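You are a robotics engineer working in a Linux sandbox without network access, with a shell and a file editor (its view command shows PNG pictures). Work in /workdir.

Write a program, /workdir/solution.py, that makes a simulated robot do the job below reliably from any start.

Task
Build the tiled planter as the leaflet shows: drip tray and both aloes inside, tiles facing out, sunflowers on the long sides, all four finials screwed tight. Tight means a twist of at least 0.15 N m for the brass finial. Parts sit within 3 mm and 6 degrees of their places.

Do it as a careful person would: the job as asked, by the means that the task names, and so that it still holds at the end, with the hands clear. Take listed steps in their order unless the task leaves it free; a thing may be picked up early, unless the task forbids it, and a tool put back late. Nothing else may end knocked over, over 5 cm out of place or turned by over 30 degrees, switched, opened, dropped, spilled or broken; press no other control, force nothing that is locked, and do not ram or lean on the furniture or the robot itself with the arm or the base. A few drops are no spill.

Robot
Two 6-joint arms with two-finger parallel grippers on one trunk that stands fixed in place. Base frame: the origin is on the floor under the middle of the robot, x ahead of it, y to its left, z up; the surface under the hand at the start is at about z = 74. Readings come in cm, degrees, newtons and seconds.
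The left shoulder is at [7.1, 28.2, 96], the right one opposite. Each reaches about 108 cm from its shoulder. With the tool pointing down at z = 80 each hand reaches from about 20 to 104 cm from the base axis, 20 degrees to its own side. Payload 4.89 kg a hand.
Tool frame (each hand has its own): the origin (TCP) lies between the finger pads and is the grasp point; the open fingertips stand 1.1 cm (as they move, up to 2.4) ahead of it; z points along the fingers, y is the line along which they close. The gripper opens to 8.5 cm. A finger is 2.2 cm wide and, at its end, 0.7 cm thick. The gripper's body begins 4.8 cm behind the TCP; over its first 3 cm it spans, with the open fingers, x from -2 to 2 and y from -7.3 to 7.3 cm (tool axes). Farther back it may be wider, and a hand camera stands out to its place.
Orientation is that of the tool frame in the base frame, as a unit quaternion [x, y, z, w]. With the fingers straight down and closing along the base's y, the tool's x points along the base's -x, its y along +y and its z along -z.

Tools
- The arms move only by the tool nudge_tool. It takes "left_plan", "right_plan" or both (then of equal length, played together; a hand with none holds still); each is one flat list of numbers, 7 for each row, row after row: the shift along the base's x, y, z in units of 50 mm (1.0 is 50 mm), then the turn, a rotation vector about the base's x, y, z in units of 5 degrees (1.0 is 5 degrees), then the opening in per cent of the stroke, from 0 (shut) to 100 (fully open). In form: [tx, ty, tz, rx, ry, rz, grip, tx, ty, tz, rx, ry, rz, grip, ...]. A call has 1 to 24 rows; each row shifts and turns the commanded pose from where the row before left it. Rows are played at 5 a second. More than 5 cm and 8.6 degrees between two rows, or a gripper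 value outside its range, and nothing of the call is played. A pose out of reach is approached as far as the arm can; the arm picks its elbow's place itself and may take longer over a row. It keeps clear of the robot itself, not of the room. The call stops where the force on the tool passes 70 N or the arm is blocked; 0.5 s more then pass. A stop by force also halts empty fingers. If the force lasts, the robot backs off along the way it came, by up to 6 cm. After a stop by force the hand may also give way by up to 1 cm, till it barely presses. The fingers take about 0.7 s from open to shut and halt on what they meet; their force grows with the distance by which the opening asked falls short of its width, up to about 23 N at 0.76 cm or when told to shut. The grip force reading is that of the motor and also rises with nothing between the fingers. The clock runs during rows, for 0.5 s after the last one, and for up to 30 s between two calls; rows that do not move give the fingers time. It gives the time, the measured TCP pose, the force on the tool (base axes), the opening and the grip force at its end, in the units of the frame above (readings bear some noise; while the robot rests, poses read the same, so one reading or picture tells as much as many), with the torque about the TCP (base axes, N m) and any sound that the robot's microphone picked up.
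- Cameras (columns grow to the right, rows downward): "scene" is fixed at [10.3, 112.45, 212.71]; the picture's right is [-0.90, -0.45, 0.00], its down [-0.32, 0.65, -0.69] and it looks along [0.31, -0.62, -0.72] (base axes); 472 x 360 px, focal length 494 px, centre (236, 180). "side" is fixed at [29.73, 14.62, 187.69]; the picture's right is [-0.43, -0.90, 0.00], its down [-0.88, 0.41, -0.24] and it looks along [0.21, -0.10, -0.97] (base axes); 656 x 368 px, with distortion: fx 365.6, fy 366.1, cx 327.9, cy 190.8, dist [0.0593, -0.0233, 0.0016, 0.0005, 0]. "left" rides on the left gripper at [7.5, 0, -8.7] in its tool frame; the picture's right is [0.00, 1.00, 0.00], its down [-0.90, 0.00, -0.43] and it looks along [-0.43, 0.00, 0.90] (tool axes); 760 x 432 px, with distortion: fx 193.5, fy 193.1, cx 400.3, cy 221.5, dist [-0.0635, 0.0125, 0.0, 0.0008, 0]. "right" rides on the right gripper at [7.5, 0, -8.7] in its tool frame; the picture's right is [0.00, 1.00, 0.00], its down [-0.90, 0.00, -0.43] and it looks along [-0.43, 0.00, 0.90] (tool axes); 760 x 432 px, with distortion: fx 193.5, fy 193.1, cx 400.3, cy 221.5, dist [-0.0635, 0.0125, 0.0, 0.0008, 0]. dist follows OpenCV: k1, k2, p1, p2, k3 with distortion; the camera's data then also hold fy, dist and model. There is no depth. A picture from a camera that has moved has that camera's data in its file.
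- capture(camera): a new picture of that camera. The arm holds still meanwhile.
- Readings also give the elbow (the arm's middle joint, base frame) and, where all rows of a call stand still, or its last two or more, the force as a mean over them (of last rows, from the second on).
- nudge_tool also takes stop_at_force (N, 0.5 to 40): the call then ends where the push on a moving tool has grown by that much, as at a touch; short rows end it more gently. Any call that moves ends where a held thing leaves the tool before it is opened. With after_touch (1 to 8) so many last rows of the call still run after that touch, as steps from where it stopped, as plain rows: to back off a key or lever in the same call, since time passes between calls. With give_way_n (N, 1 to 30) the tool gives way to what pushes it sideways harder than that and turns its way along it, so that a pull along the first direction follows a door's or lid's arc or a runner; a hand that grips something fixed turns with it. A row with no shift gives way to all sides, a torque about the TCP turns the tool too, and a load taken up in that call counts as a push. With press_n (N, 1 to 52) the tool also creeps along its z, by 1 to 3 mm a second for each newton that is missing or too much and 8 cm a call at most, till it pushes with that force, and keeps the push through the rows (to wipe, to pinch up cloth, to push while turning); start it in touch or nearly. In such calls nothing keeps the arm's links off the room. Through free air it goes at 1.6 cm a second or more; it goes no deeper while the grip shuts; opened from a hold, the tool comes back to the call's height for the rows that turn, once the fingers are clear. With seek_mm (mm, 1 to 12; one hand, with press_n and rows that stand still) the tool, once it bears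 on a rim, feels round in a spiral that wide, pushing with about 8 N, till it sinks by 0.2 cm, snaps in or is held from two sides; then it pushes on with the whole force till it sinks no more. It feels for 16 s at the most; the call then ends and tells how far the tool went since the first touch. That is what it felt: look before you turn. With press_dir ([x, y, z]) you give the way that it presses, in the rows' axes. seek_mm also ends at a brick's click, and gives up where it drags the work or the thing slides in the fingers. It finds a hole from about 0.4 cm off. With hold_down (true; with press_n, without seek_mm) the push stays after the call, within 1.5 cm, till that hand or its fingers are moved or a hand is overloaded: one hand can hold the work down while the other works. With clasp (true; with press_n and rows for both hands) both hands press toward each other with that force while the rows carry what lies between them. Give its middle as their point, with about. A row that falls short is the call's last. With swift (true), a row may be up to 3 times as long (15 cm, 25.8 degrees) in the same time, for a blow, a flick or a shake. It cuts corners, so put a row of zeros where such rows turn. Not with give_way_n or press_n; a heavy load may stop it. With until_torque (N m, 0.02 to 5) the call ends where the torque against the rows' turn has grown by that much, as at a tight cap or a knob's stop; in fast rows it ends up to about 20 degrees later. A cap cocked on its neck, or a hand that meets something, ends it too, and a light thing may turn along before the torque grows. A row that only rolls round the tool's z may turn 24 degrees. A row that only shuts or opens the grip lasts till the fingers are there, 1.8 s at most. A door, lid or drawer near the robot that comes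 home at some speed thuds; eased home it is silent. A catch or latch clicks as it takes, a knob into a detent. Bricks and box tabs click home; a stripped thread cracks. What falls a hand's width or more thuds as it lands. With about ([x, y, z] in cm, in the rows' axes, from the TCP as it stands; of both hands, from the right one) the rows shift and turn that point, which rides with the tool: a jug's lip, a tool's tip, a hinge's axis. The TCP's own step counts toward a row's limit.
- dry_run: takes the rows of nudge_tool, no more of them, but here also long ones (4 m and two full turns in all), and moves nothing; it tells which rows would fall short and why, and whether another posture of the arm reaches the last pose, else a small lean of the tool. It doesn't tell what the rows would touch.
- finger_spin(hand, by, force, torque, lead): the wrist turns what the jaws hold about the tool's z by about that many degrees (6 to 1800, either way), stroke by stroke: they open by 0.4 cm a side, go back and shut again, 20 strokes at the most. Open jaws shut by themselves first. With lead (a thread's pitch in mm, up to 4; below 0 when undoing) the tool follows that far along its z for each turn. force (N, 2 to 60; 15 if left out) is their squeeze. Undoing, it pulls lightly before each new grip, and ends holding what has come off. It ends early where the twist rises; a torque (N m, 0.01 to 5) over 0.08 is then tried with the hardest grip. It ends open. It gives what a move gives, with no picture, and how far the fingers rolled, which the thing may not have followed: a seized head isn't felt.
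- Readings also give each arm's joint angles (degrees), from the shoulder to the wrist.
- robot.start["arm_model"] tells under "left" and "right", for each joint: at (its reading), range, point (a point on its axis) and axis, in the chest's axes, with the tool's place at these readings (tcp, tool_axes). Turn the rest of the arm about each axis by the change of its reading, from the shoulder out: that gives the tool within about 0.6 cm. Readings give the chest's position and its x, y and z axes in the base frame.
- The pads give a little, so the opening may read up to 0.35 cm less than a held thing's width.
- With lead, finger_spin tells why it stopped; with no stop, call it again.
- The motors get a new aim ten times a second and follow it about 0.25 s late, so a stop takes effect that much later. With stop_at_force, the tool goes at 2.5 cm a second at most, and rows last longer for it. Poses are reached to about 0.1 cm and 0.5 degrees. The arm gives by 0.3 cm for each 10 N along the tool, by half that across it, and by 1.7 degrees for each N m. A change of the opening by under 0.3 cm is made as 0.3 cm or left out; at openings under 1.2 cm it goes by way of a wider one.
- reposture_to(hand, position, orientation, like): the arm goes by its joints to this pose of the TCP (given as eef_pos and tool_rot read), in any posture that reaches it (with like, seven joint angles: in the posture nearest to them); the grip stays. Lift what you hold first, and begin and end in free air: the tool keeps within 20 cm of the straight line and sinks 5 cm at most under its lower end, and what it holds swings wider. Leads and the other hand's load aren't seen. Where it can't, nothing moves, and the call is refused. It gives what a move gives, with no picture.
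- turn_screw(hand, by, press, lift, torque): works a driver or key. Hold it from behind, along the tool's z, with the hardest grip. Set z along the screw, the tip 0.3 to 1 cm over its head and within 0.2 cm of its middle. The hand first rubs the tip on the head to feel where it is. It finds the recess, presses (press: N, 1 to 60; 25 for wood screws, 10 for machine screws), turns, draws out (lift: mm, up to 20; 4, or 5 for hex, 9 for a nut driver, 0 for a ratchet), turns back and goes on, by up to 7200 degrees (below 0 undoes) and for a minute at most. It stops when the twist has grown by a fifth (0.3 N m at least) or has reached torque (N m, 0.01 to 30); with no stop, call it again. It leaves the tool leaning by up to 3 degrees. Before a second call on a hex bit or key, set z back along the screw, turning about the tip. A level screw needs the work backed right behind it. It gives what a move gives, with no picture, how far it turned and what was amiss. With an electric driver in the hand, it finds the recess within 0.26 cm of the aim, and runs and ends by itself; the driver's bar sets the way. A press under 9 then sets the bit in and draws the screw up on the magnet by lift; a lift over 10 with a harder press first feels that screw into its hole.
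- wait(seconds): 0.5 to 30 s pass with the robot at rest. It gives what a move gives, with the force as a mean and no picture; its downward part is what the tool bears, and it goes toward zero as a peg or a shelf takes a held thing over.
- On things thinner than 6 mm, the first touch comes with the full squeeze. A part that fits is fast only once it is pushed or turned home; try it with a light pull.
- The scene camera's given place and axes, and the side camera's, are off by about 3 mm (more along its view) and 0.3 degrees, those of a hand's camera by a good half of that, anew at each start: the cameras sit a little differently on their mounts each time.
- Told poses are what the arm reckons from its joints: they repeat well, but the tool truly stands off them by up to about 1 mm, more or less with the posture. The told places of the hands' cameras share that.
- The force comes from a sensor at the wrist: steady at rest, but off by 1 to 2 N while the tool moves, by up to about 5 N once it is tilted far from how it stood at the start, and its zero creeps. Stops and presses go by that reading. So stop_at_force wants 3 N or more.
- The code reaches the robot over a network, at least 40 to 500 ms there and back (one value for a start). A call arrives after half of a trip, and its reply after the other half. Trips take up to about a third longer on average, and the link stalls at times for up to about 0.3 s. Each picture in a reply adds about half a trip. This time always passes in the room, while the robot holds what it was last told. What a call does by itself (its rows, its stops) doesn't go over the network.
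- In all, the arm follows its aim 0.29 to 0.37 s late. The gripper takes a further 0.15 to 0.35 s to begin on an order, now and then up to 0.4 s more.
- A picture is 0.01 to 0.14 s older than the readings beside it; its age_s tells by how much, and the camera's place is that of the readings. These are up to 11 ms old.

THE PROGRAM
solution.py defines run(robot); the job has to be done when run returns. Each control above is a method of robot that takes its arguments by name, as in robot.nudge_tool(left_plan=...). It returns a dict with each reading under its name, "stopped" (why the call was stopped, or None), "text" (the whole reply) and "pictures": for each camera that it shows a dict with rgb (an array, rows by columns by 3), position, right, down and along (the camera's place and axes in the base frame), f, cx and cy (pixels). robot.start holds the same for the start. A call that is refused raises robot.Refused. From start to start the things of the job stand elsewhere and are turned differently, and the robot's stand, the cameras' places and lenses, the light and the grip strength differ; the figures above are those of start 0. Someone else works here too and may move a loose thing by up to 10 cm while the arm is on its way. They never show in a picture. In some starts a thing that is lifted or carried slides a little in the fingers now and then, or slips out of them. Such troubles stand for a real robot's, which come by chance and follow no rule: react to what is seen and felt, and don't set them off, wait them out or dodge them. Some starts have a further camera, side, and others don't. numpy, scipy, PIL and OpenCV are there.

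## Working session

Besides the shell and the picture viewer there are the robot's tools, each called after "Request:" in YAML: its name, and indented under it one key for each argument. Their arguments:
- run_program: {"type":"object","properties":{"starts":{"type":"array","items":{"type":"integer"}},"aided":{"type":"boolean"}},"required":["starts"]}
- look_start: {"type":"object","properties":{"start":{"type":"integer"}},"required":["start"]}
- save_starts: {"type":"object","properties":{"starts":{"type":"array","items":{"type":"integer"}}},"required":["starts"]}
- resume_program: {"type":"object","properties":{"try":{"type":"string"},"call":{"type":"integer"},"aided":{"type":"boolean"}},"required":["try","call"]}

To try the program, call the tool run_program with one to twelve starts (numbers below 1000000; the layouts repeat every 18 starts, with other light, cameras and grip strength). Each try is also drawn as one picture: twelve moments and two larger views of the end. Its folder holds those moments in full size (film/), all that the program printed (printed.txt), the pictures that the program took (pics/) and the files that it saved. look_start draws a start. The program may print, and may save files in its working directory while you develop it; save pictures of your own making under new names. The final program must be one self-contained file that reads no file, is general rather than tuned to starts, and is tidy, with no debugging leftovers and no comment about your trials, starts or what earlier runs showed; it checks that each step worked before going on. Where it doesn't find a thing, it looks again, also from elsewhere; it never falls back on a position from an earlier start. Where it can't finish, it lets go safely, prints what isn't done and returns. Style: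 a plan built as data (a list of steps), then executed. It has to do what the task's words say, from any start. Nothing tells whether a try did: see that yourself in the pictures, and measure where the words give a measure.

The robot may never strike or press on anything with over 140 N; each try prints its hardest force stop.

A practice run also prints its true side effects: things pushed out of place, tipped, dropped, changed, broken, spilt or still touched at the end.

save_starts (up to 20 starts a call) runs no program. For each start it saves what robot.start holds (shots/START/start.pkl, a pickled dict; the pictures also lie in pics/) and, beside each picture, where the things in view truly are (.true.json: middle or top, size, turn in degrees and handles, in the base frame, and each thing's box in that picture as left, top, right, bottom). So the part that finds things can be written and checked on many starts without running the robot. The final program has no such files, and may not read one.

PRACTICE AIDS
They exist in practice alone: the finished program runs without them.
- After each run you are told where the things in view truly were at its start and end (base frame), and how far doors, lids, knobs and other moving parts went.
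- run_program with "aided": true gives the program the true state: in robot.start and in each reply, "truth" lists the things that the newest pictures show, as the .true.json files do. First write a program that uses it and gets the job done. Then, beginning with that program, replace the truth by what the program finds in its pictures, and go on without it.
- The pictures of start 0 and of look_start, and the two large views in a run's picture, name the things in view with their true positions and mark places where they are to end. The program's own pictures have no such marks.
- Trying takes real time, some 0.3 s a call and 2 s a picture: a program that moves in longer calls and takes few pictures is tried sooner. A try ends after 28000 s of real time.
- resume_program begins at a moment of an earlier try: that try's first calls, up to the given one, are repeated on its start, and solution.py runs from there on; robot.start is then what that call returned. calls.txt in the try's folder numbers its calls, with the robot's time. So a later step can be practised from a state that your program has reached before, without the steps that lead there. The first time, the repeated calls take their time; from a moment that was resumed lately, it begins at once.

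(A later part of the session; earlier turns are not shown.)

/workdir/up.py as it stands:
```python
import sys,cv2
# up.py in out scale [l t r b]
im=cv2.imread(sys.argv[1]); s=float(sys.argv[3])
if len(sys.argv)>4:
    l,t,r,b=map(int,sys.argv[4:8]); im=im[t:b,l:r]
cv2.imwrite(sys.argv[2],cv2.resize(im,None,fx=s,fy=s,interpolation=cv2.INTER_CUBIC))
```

Request:
run_program:
  starts: [0]
  aided: true

```text
start 0: the program ran to its end; ended at 43 s after 30 calls; force stops 0; side effects: none; picture: runs/002_start0/film.png
truly, at the start (base frame, cm): planter base middle [68.5, -3.0, 80.1], turned -90.0 degrees; grooved post middle [69.4, 32.1, 78.1], turned 118.0 degrees; grooved post middle [57.1, 29.1, 78.1], turned 50.0 degrees; grooved post middle [82.3, 28.1, 78.1], turned -57.0 degrees; grooved post middle [56.0, 37.3, 78.1], turned -89.0 degrees; grooved post middle [48.8, 29.6, 78.1], turned 71.0 degrees; grooved post middle [72.6, 27.1, 78.1], turned 154.0 degrees; sunflower tile middle [55.0, 16.9, 78.6], turned -84.0 degrees; sunflower tile middle [63.0, 17.7, 78.6], turned -84.0 degrees; sunflower tile middle [67.0, 18.1, 78.6], turned -84.0 degrees; sunflower tile middle [74.9, 19.0, 78.6], turned -84.0 degrees; daisy tile middle [59.0, 17.3, 78.6], turned -84.0 degrees; daisy tile middle [70.9, 18.6, 78.6], turned -84.0 degrees; zinc drip tray middle [62.7, -29.3, 75.7], turned -88.0 degrees; potted aloe middle [51.7, -31.4, 80.4], turned -41.0 degrees; potted aloe middle [53.4, -13.0, 80.4], turned 91.0 degrees
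truly, at the end (base frame, cm): planter base middle [68.5, -3.0, 80.1], turned -90.0 degrees; grooved post middle [69.4, 32.1, 78.1], turned 118.0 degrees; grooved post middle [57.1, 29.1, 78.1], turned 50.0 degrees; grooved post middle [82.3, 28.1, 78.1], turned -57.0 degrees; grooved post middle [56.0, 37.3, 78.1], turned -89.0 degrees; grooved post middle [48.8, 29.6, 78.1], turned 71.0 degrees; grooved post middle [72.6, 27.1, 78.1], turned 154.0 degrees; sunflower tile middle [55.0, 16.9, 78.6], turned -84.0 degrees; sunflower tile middle [63.0, 17.7, 78.6], turned -84.0 degrees; sunflower tile middle [67.0, 18.1, 78.6], turned -84.0 degrees; sunflower tile middle [74.9, 19.0, 78.6], turned -84.0 degrees; daisy tile middle [59.0, 17.3, 78.6], turned -84.0 degrees; daisy tile middle [70.9, 18.6, 78.6], turned -84.0 degrees; zinc drip tray middle [62.7, -29.3, 75.7], turned -88.0 degrees; potted aloe middle [51.7, -31.4, 80.4], turned -41.0 degrees; potted aloe middle [53.4, -13.0, 80.4], turned 91.0 degrees
93.3, 183.1, 111.0, 13.1]
right_elbow: [26.51, -31.89, 131.8]
right joints allow a turn about the tool's z of: [160.0, -180.0]
chest position: [0.01, 0.0, 96.0]
chest axes: [[1.0, 0.0001, 0.0], [-0.0001, 1.0, -0.0001], [0.0, 0.0001, 1.0]]
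{'stopped': None, 'text': 'every row is in reach', 'every row is in reach': '', 'truth': [{'name': 'planter base', 'centre': [68.5, -3.0, 80.1], 'size': [22.9, 13.8, 12.3], 'yaw': -90.0, 'tilt': 0, 'foot_top_z': [74.0, 86.3]}, {'name': 'grooved post', 'centre': [69.4, 32.1, 78.1], 'size': [2.4, 2.4, 8.2], 'yaw': 118.0, 'tilt': 0, 'foot_top_z': [74.0, 82.2]}, {'name': 'grooved post', 'centre': [57.1, 29.1, 78.1], 'size': [2.4, 2.4, 8.2], 'yaw': 50.0, 'tilt': 0, 'foot_top_z': [74.0, 82.2]}, {'name': 'grooved post', 'centre': [82.3, 28.1, 78.1], 'size': [2.4, 2.4, 8.2], 'yaw': -57.0, 'tilt': 0, 'foot_top_z': [74.0, 82.2]}, {'name': 'grooved post', 'centre': [56.0, 37.3, 78.1], 'size': [2.4, 2.4, 8.2], 'yaw': -89.0, 'tilt': 0, 'foot_top_z': [74.0, 82.2]}, {'name': 'grooved post', 'centre': [48.8, 29.6, 78.1], 'size': [2.4, 2.4, 8.2], 'yaw': 71.0, 'tilt': 0, 'foot_top_z': [74.0, 82.2]}, {'name': 'grooved post', 'centre': [72.6, 27.1, 78.1], 'size': [2.4, 2.4, 8.2], 'yaw': 154.0, 'tilt': 0, 'foot_top_z': [74.0, 82.2]}, {'name': 'sunflower tile', 'centre': [55.0, 16.9, 78.6], 'size': [7.6, 0.7, 7.6], 'yaw': -84.0, 'tilt': 0, 'foot_top_z': [74.8, 82.4]}, {'name': 'sunflower tile', 'centre': [63.0, 17.7, 78.6], 'size': [7.6, 0.7, 7.6], 'yaw': -84.0, 'tilt': 0, 'foot_top_z': [74.8, 82.4]}, {'name': 'sunflower tile', 'centre': [67.0, 18.1, 78.6], 'size': [7.6, 0.7, 7.6], 'yaw': -84.0, 'tilt': 0, 'foot_top_z': [74.8, 82.4]}, {'name': 'sunflower tile', 'centre': [74.9, 19.0, 78.6], 'size': [7.6, 0.7, 7.6], 'yaw': -84.0, 'tilt': 0, 'foot_top_z': [74.8, 82.4]}, {'name': 'daisy tile', 'centre': [59.0, 17.3, 78.6], 'size': [7.6, 0.7, 7.6], 'yaw': -84.0, 'tilt': 0, 'foot_top_z': [74.8, 82.4]}, {'name': 'daisy tile', 'centre': [70.9, 18.6, 78.6], 'size': [7.6, 0.7, 7.6], 'yaw': -84.0, 'tilt':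 0, 'foot_top_z': [74.8, 82.4]}, {'name': 'zinc drip tray', 'centre': [62.7, -29.3, 75.7], 'size': [15.9, 6.5, 3.4], 'yaw': -88.0, 'tilt': 0, 'foot_top_z': [74.0, 77.4]}, {'name': 'potted aloe', 'centre': [51.7, -31.4, 80.4], 'size': [5.6, 5.5, 12.8], 'yaw': -41.0, 'tilt': 0, 'foot_top_z': [74.0, 86.8]}, {'name': 'potted aloe', 'centre': [53.4, -13.0, 80.4], 'size': [5.6, 5.5, 12.8], 'yaw': 91.0, 'tilt': 0, 'foot_top_z': [74.0, 86.8]}], 'pictures': {}}
```

```bash
cd /workdir; ls runs/002_start0 runs/002_start0/pics | head -60; cut -c1-260 runs/002_start0/printed.txt | grep -v "^cap" | head -70; grep ^cap runs/002_start0/printed.txt | head -2; head -8 runs/002_start0/calls.txt | cut -c1-300
```

```text
runs/002_start0:
base1.pkl
base1.png
base2.pkl
base2.png
base3.pkl
base3.png
calls.txt
film
film.png
fin1.pkl
fin1.png
frame1.pkl
frame1.png
leaf1.pkl
leaf1.png
pics
post1.pkl
post1.png
printed.txt
solution.py
tile1.pkl
tile1.png
tray1.pkl
tray1.png

runs/002_start0/pics:
000_left.json
000_left.png
000_right.json
000_right.png
000_scene.json
000_scene.png
000_side.json
000_side.png
003_left.json
003_left.png
006_left.json
006_left.png
009_left.json
009_left.png
014_left.json
014_left.png
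019_left.json
019_left.png
021_left.json
021_left.png
027_right.json
027_right.png
032_right.json
032_right.png
036_right.json
036_right.png
/workdir/runs/002_start0 ['.link', 'solution.py', 'printed.txt', 'pics'] True 2
['Refused', 'start']
go right [ 66 -45 105] -> [66.0, -45.0, 104.97] [0.0, 1.0, 0.002, 0.0] None 1.9 [] 1.23
time: 1.9
left_eef_pos: [67.28, 33.51, 104.64]
left_tool_rot: [0.0, 1.0, 0.0, 0.0]
left_ft_force: [0.0, 0.0, 0.2]
left_moment: [-0.01, 0.0, 0.0]
left_opening: 8.53
left_gripper_force: 0.1
left_joint angles: [-4.6, 16.4, 0.0, 85.3, 101.7, 90.0, -4.7]
left_elbow: [17.99, 42.31, 136.82]
right_eef_pos: [66.0, -45.0, 104.97]
right_tool_rot: [0.0, 1.0, 0.002, 0.0]
right_ft_force: [0.6, 0.6, 0.4]
right_moment: [-0.08, 0.11, 0.01]
right_opening: 8.53
right_gripper_force: 0.0
right_joint angles: [-15.8, 13.9, 0.0, 88.0, 101.9, 89.8, -15.8]
right_elbow: [15.99, -44.1, 137.29]
right joints allow a turn about the tool's z of: [190.0, -160.0]
chest position: [-0.0, -0.01, 96.0]
chest axes: [[1.0, -0.0001, 0.0001], [0.0001, 1.0, 0.0], [-0.0001, 0.0, 1.0]]
go left [ 70  -3 100] -> [69.94, -3.05, 100.03] [0.0, 1.0, 0.001, 0.0] None 4.9 [] 1.88
go left [70 -3 90] -> [70.03, -2.95, 90.05] [0.0, 1.0, 0.0, 0.0] None 6.7 [] 1.02
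go left [70 -3 90] -> [70.04, -2.95, 89.98] [0.707, -0.707, -0.001, 0.001] None 10.3 [] 2.13
go left [70 -3 90] -> [70.03, -2.94, 90.0] [0.003, 1.0, -0.003, 0.0] None 13.9 [] 2.14
go left [54  4 90] -> [53.95, 4.0, 90.02] [-0.004, 1.0, -0.001, 0.001] None 15.7 [] 1.21
go left [54  4 79] -> [54.03, 4.05, 78.97] [0.001, 1.0, 0.001, -0.003] None 17.1 [] 1.07
go left [54  4 90] -> [53.99, 4.02, 90.04] [0.001, 1.0, -0.001, 0.001] None 18.9 [] 1.05
go left [60 29 90] -> [60.01, 29.06, 90.0] [-0.003, 1.0, 0.001, 0.001] None 21.2 [] 1.52
go left [60 29 85] -> [60.02, 28.84, 84.94] [0.002, 1.0, 0.0, -0.002] None 22.4 [] 0.96
go left [65 18 86] -> [65.01, 18.04, 85.98] [0.001, 1.0, 0.003, 0.001] None 24.3 [] 1.15
go left [65 18 95] -> [65.02, 18.05, 95.09] [-0.003, 1.0, 0.0, 0.0] None 26.1 [] 0.98
go left [ 65  40 105] -> [64.99, 40.03, 105.05] [0.001, 1.0, -0.003, 0.002] None 28.3 [] 1.42
go right [ 66 -29  95] -> [65.97, -28.96, 94.94] [0.0, 1.0, -0.001, -0.001] None 30.1 [] 1.28
go right [ 66 -29  82] -> [66.01, -29.03, 82.1] [0.0, 1.0, 0.0, 0.0] None 31.8 [] 1.03
go right [ 66 -29  95] -> [65.99, -29.02, 94.94] [0.0, 1.0, 0.0, 0.0] None 33.8 [] 1.17
go right [ 84 -36  95] -> [84.01, -35.95, 95.05] [0.0, 1.0, 0.0, -0.001] None 35.7 [] 1.29
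go right [ 84 -36  82] -> [84.01, -36.02, 81.95] [0.0, 1.0, 0.002, 0.002] None 37.3 [] 1.06
go right [ 84 -36  95] -> [84.05, -36.02, 95.04] [0.0, 1.0, 0.0, 0.001] None 39.3 [] 1.12
go right [ 76  -5 105] -> [75.98, -4.96, 105.08] [0.001, 0.867, 0.0, 0.498] None 42.0 [] 1.83
time: 42.0
left_eef_pos: [64.99, 40.04, 104.95]
left_tool_rot: [0.001, 1.0, -0.002, 0.002]
left_ft_force: [0.2, 0.2, -0.2]
left_moment: [-0.02, 0.01, -0.01]
left_opening: 8.53
left_gripper_force: 0.1
left_joint angles: [-11.3, 12.4, 0.0, 90.0, 102.4, 89.7, -11.4]
left_elbow: [15.12, 43.1, 137.49]
right_eef_pos: [75.98, -4.96, 105.08]
right_tool_rot: [0.001, 0.867, 0.0, 0.498]
right_ft_force: [1.0, 0.3, 2.5]
right_moment: [-0.03, 0.42, 0.04]
right_opening: 8.53
right_gripper_force: 0.1
right_joint angles: [24.5, 32.5, 0.0, 93.3, 183.1, 111.0, 13.1]
right_elbow: [26.51, -31.89, 131.8]
right joints allow a turn about the tool's z of: [160.0, -180.0]
chest position: [0.01, 0.0, 96.0]
chest axes: [[1.0, 0.0001, 0.0], [-0.0001, 1.0, -0.0001], [0.0, 0.0001, 1.0]]
{'stopped': None, 'text': 'every row is in reach', 'every row is in reach': '', 'truth': [{'name': 'planter base', 'centre': [68.5, -3.0, 80.1], 'size': [22.9, 13.8, 12.3], 'yaw': -90.0, 'tilt': 0, 'foot_top_z': [74.0, 86.3]}, {'name': 'grooved post', 'centre'
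cap base1 1.08 [ 62.52  -2.97 108.74] ['stopped', 'text', 'taken', 'truth', 'pictures']
cap base2 0.78 [62.62 -2.89 98.74] ['stopped', 'text', 'taken', 'truth', 'pictures']
1 1.9 s nudge_tool
2 4.9 s nudge_tool
3 5.2 s capture
4 6.7 s nudge_tool
5 6.9 s capture
6 10.3 s nudge_tool
7 10.5 s capture
8 13.9 s nudge_tool
```

```bash
cd /workdir; R=runs/002_start0; python3 up.py $R/base2.png v/a.png 3 160 20 640 300; python3 up.py $R/fin1.png v/b.png 4 200 60 620 300; python3 up.py $R/leaf1.png v/c.png 4 220 20 600 320
```

```text
(no output)
```

View /workdir/v/a.png

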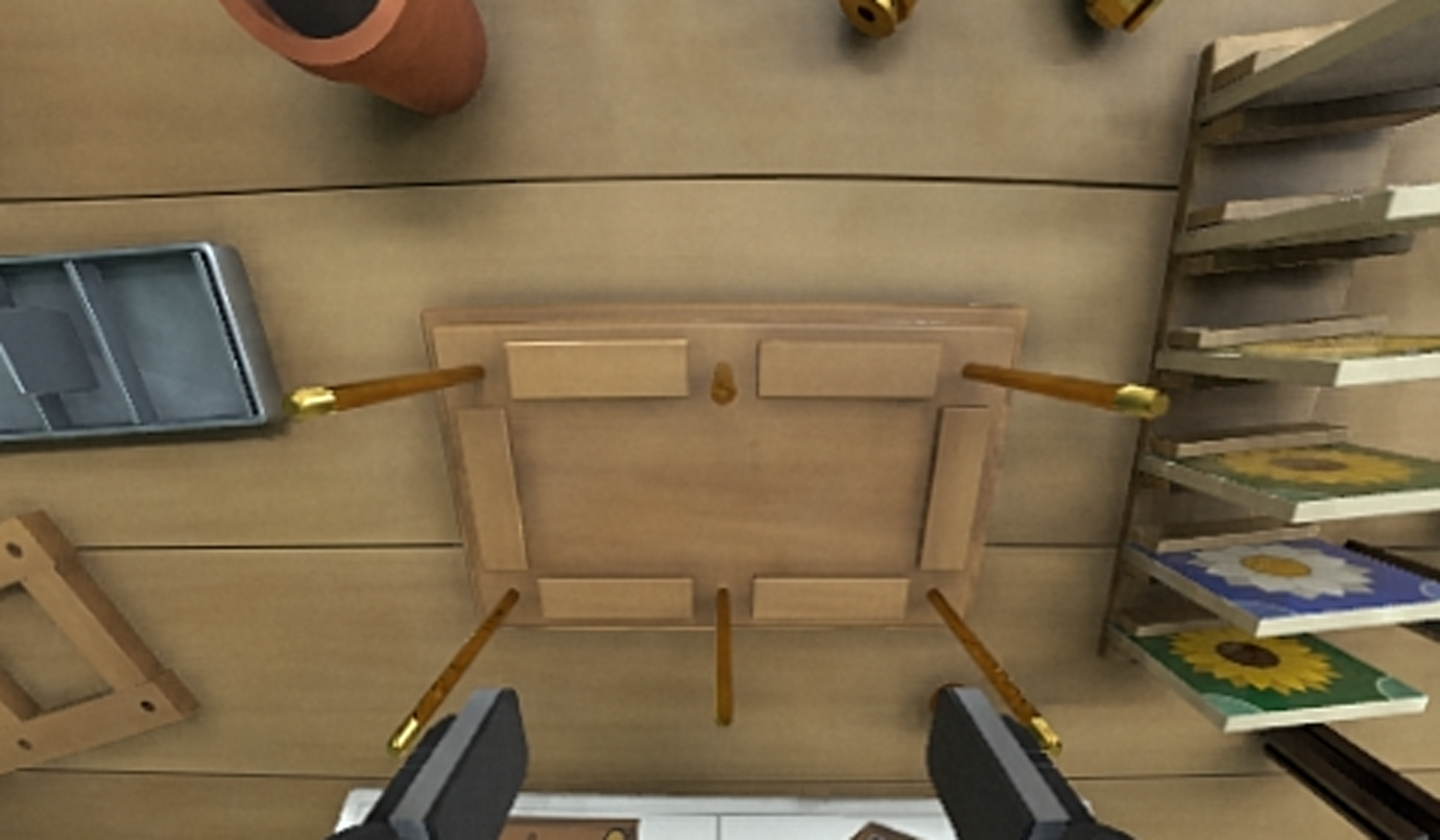

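View /workdir/v/b.png

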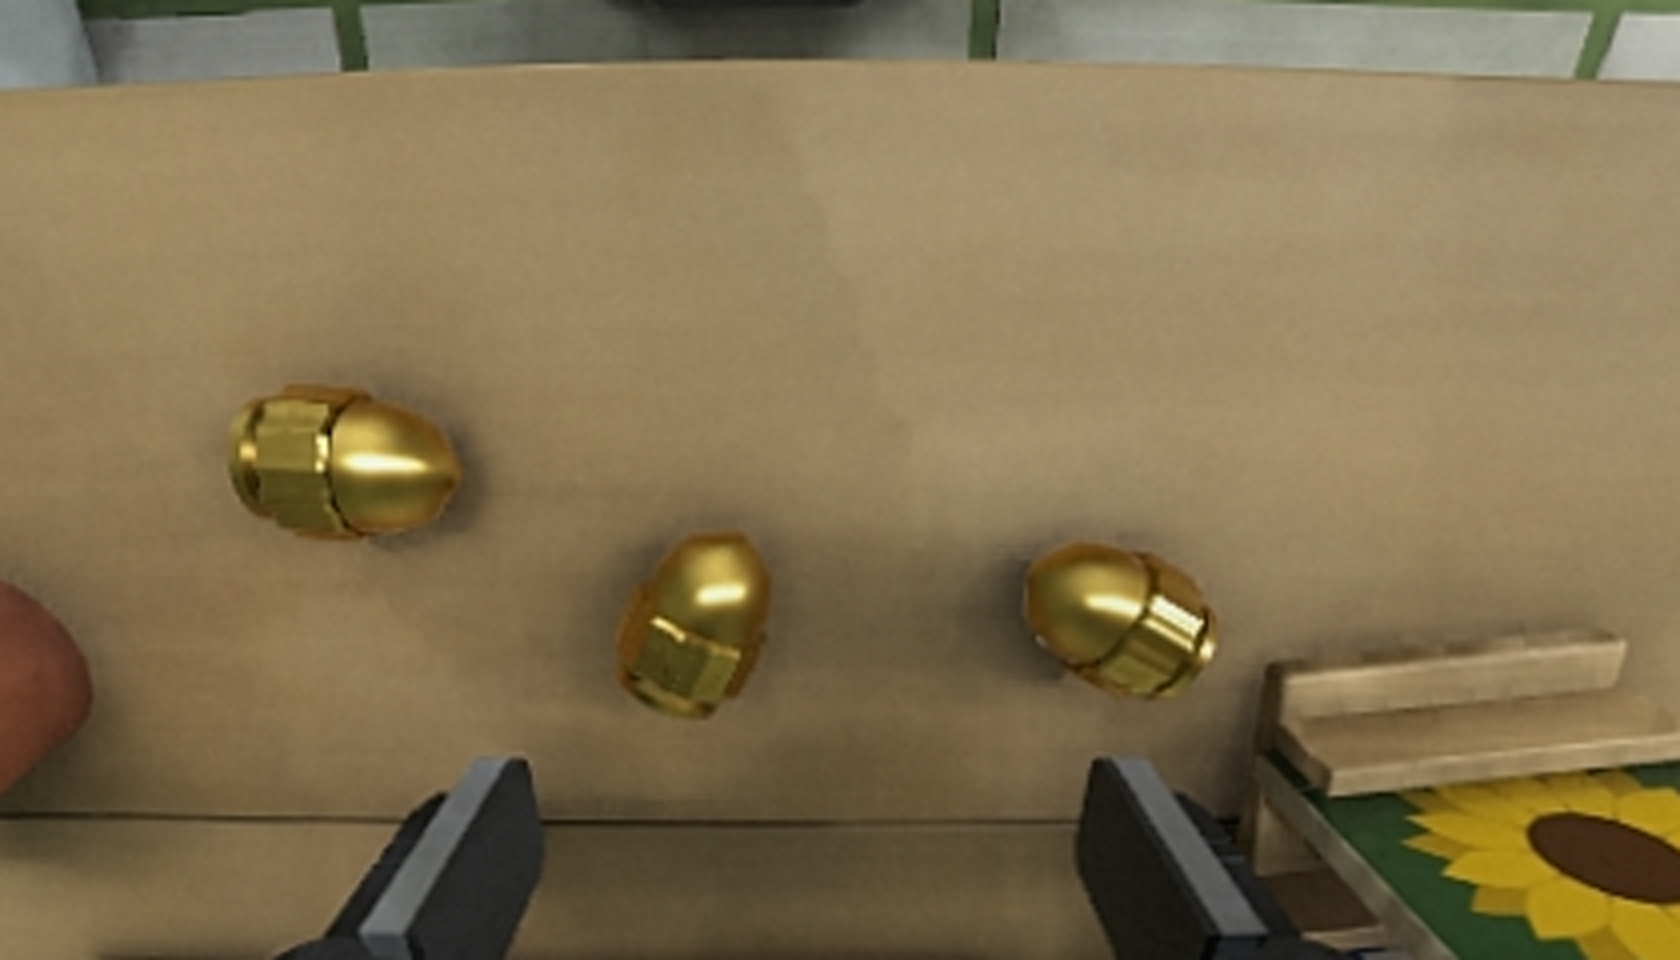

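View /workdir/v/c.png

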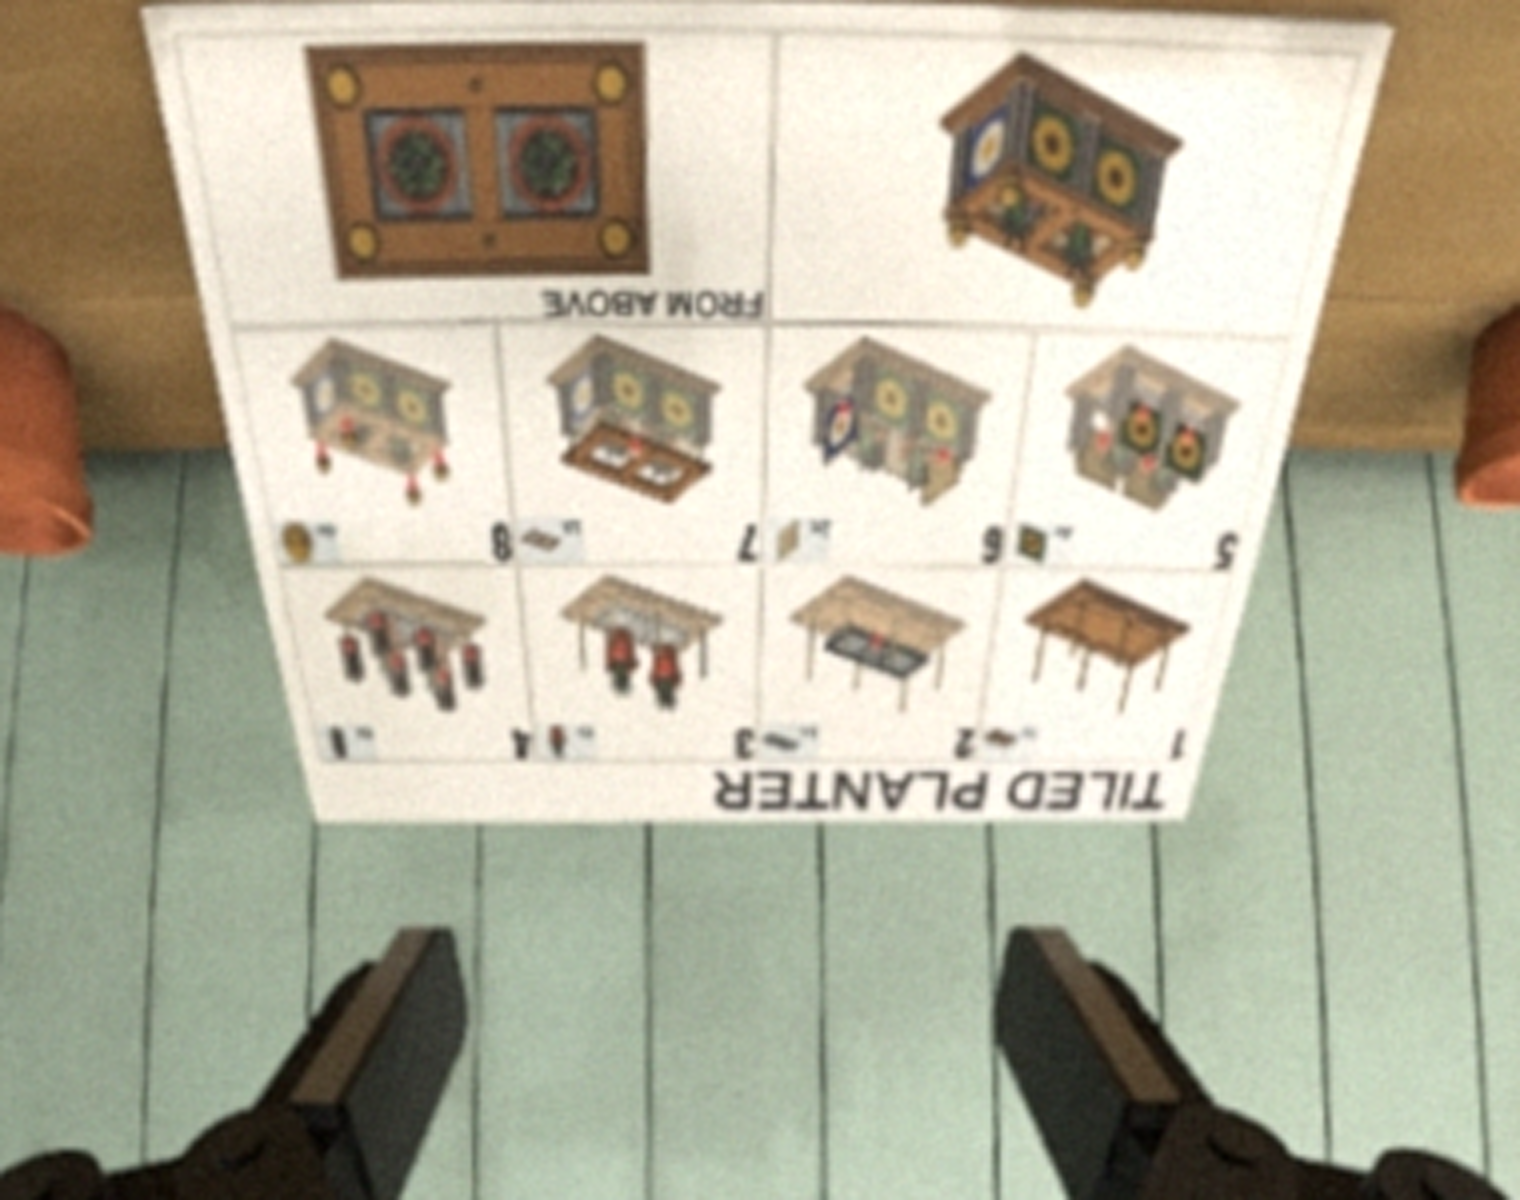

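```bash
cd /workdir; R=runs/002_start0; python3 up.py $R/post1.png v/a.png 3 200 60 660 340; python3 up.py $R/tray1.png v/b.png 3 200 0 620 280; python3 up.py $R/frame1.png v/c.png 3 180 40 620 340
```

```text
(no output)
```

View /workdir/v/a.png

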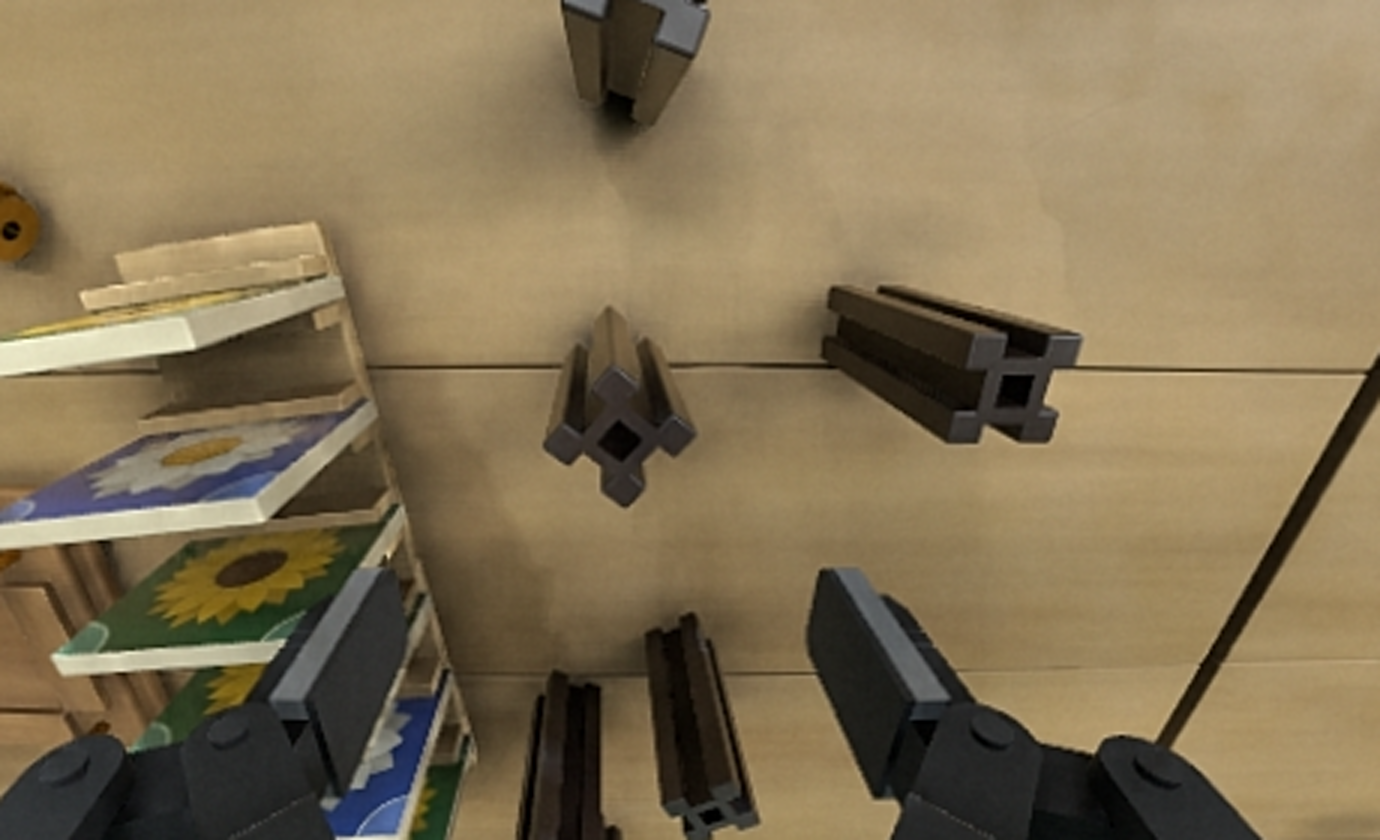

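View /workdir/v/b.png

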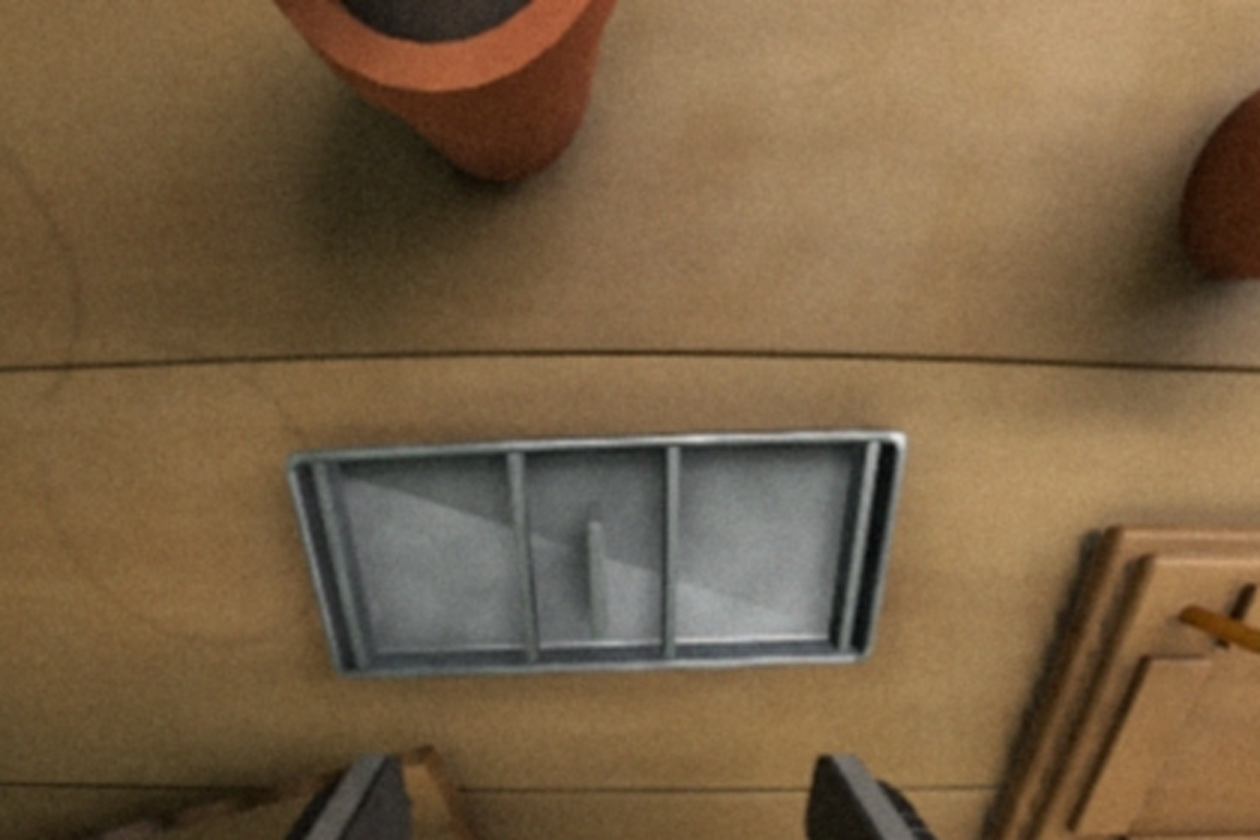

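View /workdir/v/c.png

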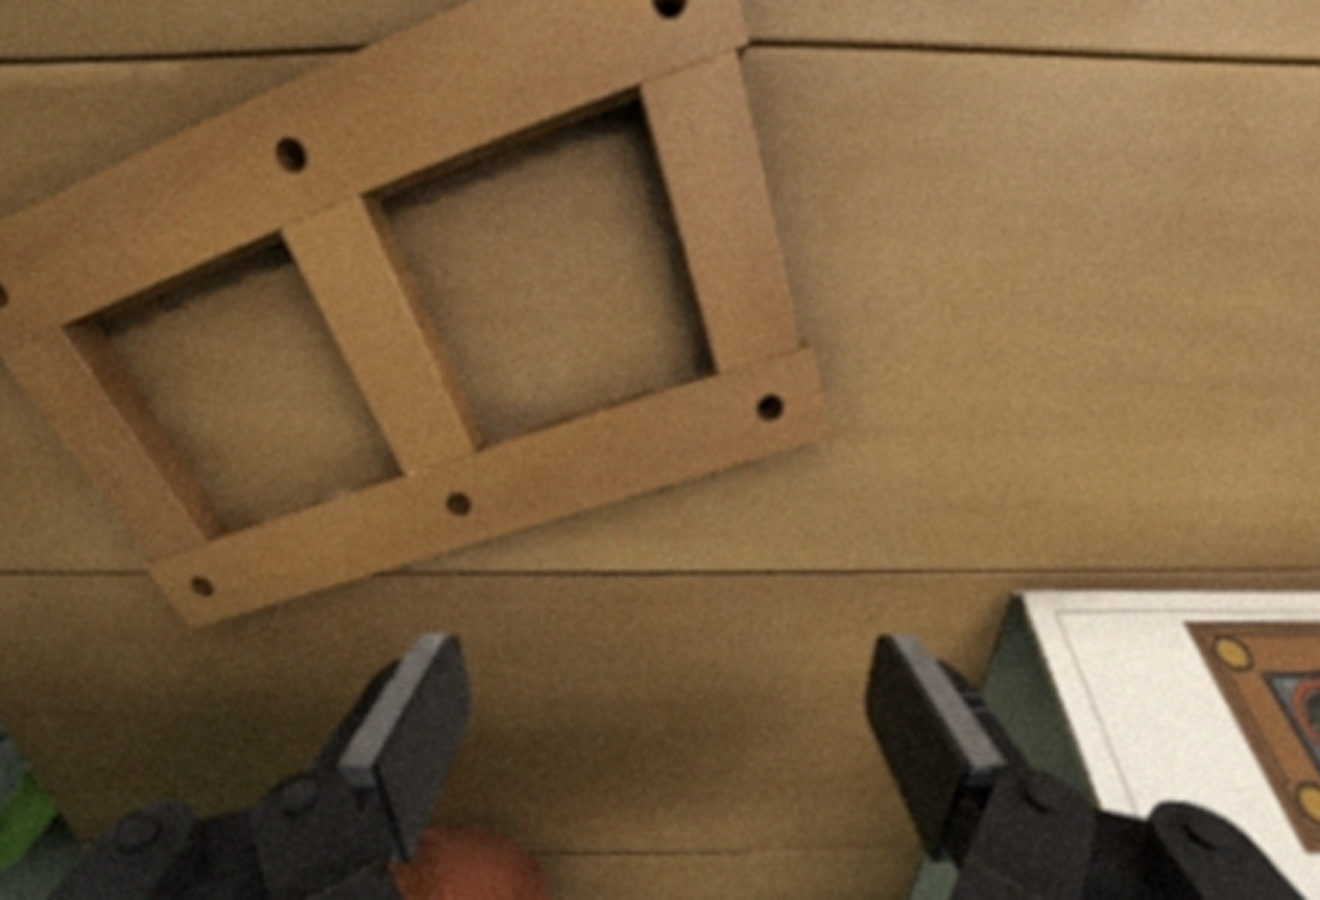

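```bash
cd /workdir; python3 -c "
import pickle,json,glob
for n in ['frame1','fin1','leaf1']:
    d=pickle.load(open(f'runs/002_start0/{n}.pkl','rb'))
    print(n,d['text'],d['taken'],[t['name'] for t in d['truth']])
names=set(); zs=set()
for f in glob.glob('shots/*/pics/*.true.json'):
    for t in json.load(open(f))['things']:
        names.add(t['name']); zs.add((t['name'],tuple(t['foot_top_z']),tuple(t['size'])))
print(names,zs)
import numpy as np
from scipy.spatial.transform import Rotation as R
for s in range(18):
    d=pickle.load(open(f'shots/{s}/start.pkl','rb'))
    out=[]
    for h in ['left','right']:
        p=d['pictures'][h]; Rt=R.from_quat(d[h+'_tool_rot']).as_matrix()
        out.append((np.round(Rt.T@(p['position']-d[h+'_eef_pos']),2).tolist(),np.round(Rt.T@p['along'],4).tolist(),p['cx'],p['cy'],p['fy'],p['dist'].tolist()))
    if s<5: print(s,out,d['left_tool_rot'])
"
```

```text
frame1 taken  ['planter base', 'grooved post', 'grooved post', 'grooved post', 'grooved post', 'grooved post', 'grooved post', 'sunflower tile', 'sunflower tile', 'sunflower tile', 'sunflower tile', 'daisy tile', 'daisy tile', 'zinc drip tray', 'potted aloe', 'potted aloe']
fin1 taken  ['planter base', 'grooved post', 'grooved post', 'grooved post', 'grooved post', 'grooved post', 'grooved post', 'sunflower tile', 'sunflower tile', 'sunflower tile', 'sunflower tile', 'daisy tile', 'daisy tile', 'zinc drip tray', 'potted aloe', 'potted aloe']
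leaf1 taken  ['planter base', 'grooved post', 'grooved post', 'grooved post', 'grooved post', 'grooved post', 'grooved post', 'sunflower tile', 'sunflower tile', 'sunflower tile', 'sunflower tile', 'daisy tile', 'daisy tile', 'zinc drip tray', 'potted aloe', 'potted aloe']
{'planter base', 'potted aloe', 'grooved post', 'sunflower tile', 'daisy tile', 'zinc drip tray'} {('grooved post', (74.0, 82.2), (2.4, 2.4, 8.2)), ('potted aloe', (74.0, 86.8), (5.6, 5.5, 12.8)), ('zinc drip tray', (74.0, 77.4), (15.9, 6.5, 3.4)), ('sunflower tile', (74.8, 82.4), (7.6, 0.7, 7.6)), ('planter base', (74.0, 86.3), (22.9, 13.8, 12.3)), ('daisy tile', (74.8, 82.4), (7.6, 0.7, 7.6))}
0 [([7.43, 0.04, -8.69], [-0.4308, -0.0008, 0.9025], 400.3, 221.5, 193.1, [-0.0635, 0.0125, 0.0, 0.0008, 0.0]), ([7.44, 0.12, -8.65], [-0.4305, -0.0005, 0.9026], 400.3, 221.5, 193.1, [-0.0635, 0.0125, 0.0, 0.0008, 0.0])] [0.0, 1.0, 0.0, 0.0]
1 [([7.4, 0.06, -8.68], [-0.4315, -0.0007, 0.9021], 400.3, 221.5, 193.1, [-0.0635, 0.0125, 0.0, 0.0008, 0.0]), ([7.48, 0.11, -8.62], [-0.4319, 0.0003, 0.902], 400.3, 221.5, 193.1, [-0.0635, 0.0125, 0.0, 0.0008, 0.0])] [0.0, 1.0, 0.0, 0.0]
2 [([7.62, -0.01, -8.66], [-0.4301, -0.0009, 0.9028], 400.3, 221.5, 193.1, [-0.0635, 0.0125, 0.0, 0.0008, 0.0]), ([7.56, -0.1, -8.66], [-0.4288, 0.0004, 0.9034], 400.3, 221.5, 193.1, [-0.0635, 0.0125, 0.0, 0.0008, 0.0])] [0.0, 1.0, 0.0, 0.0]
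3 [([7.6, 0.05, -8.7], [-0.4309, -0.0008, 0.9025], 400.3, 221.5, 193.1, [-0.0635, 0.0125, 0.0, 0.0008, 0.0]), ([7.59, -0.0, -8.66], [-0.4298, -0.0004, 0.9029], 400.3, 221.5, 193.1, [-0.0635, 0.0125, 0.0, 0.0008, 0.0])] [-0.001, 1.0, 0.0, 0.0]
4 [([7.54, 0.04, -8.73], [-0.4279, 0.0004, 0.9038], 400.3, 221.5, 193.1, [-0.0635, 0.0125, 0.0, 0.0008, 0.0]), ([7.57, 0.02, -8.66], [-0.4274, -0.0004, 0.9041], 400.3, 221.5, 193.1, [-0.0635, 0.0125, 0.0, 0.0008, 0.0])] [0.0, 1.0, 0.0, 0.0]
```

View /workdir/runs/002_start0/film.png

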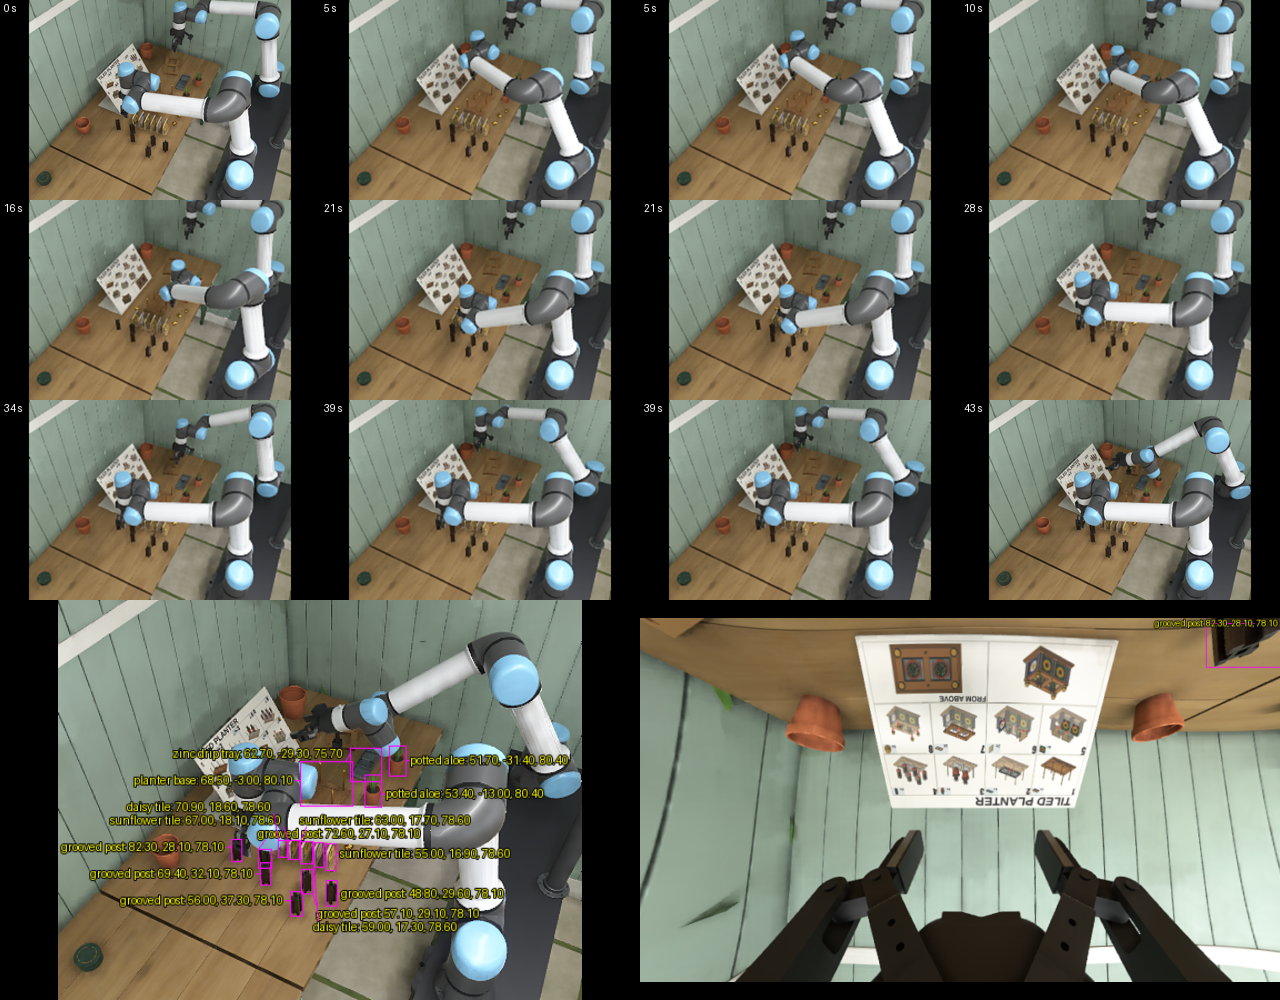

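```bash
cd /workdir; python3 -c "
import cv2,numpy as np
for h in ['left','right']:
  ims=[]
  for s in range(8):
    im=cv2.imread(f'shots/{s}/pics/000_{h}.png')
    a=np.hstack([im[240:310,290:345],im[240:310,458:513]])
    a=cv2.resize(a,None,fx=4,fy=4,interpolation=cv2.INTER_CUBIC)
    cv2.line(a,(0,40),(440,40),(0,0,255),1);cv2.line(a,(180,0),(180,280),(0,0,255),1);cv2.line(a,(260,0),(260,280),(0,0,255),1)
    ims.append(a)
  cv2.imwrite(f'v/f{h}.png',np.vstack([np.hstack(ims[:4]),np.hstack(ims[4:])]))
"
```

```text
(no output)
```

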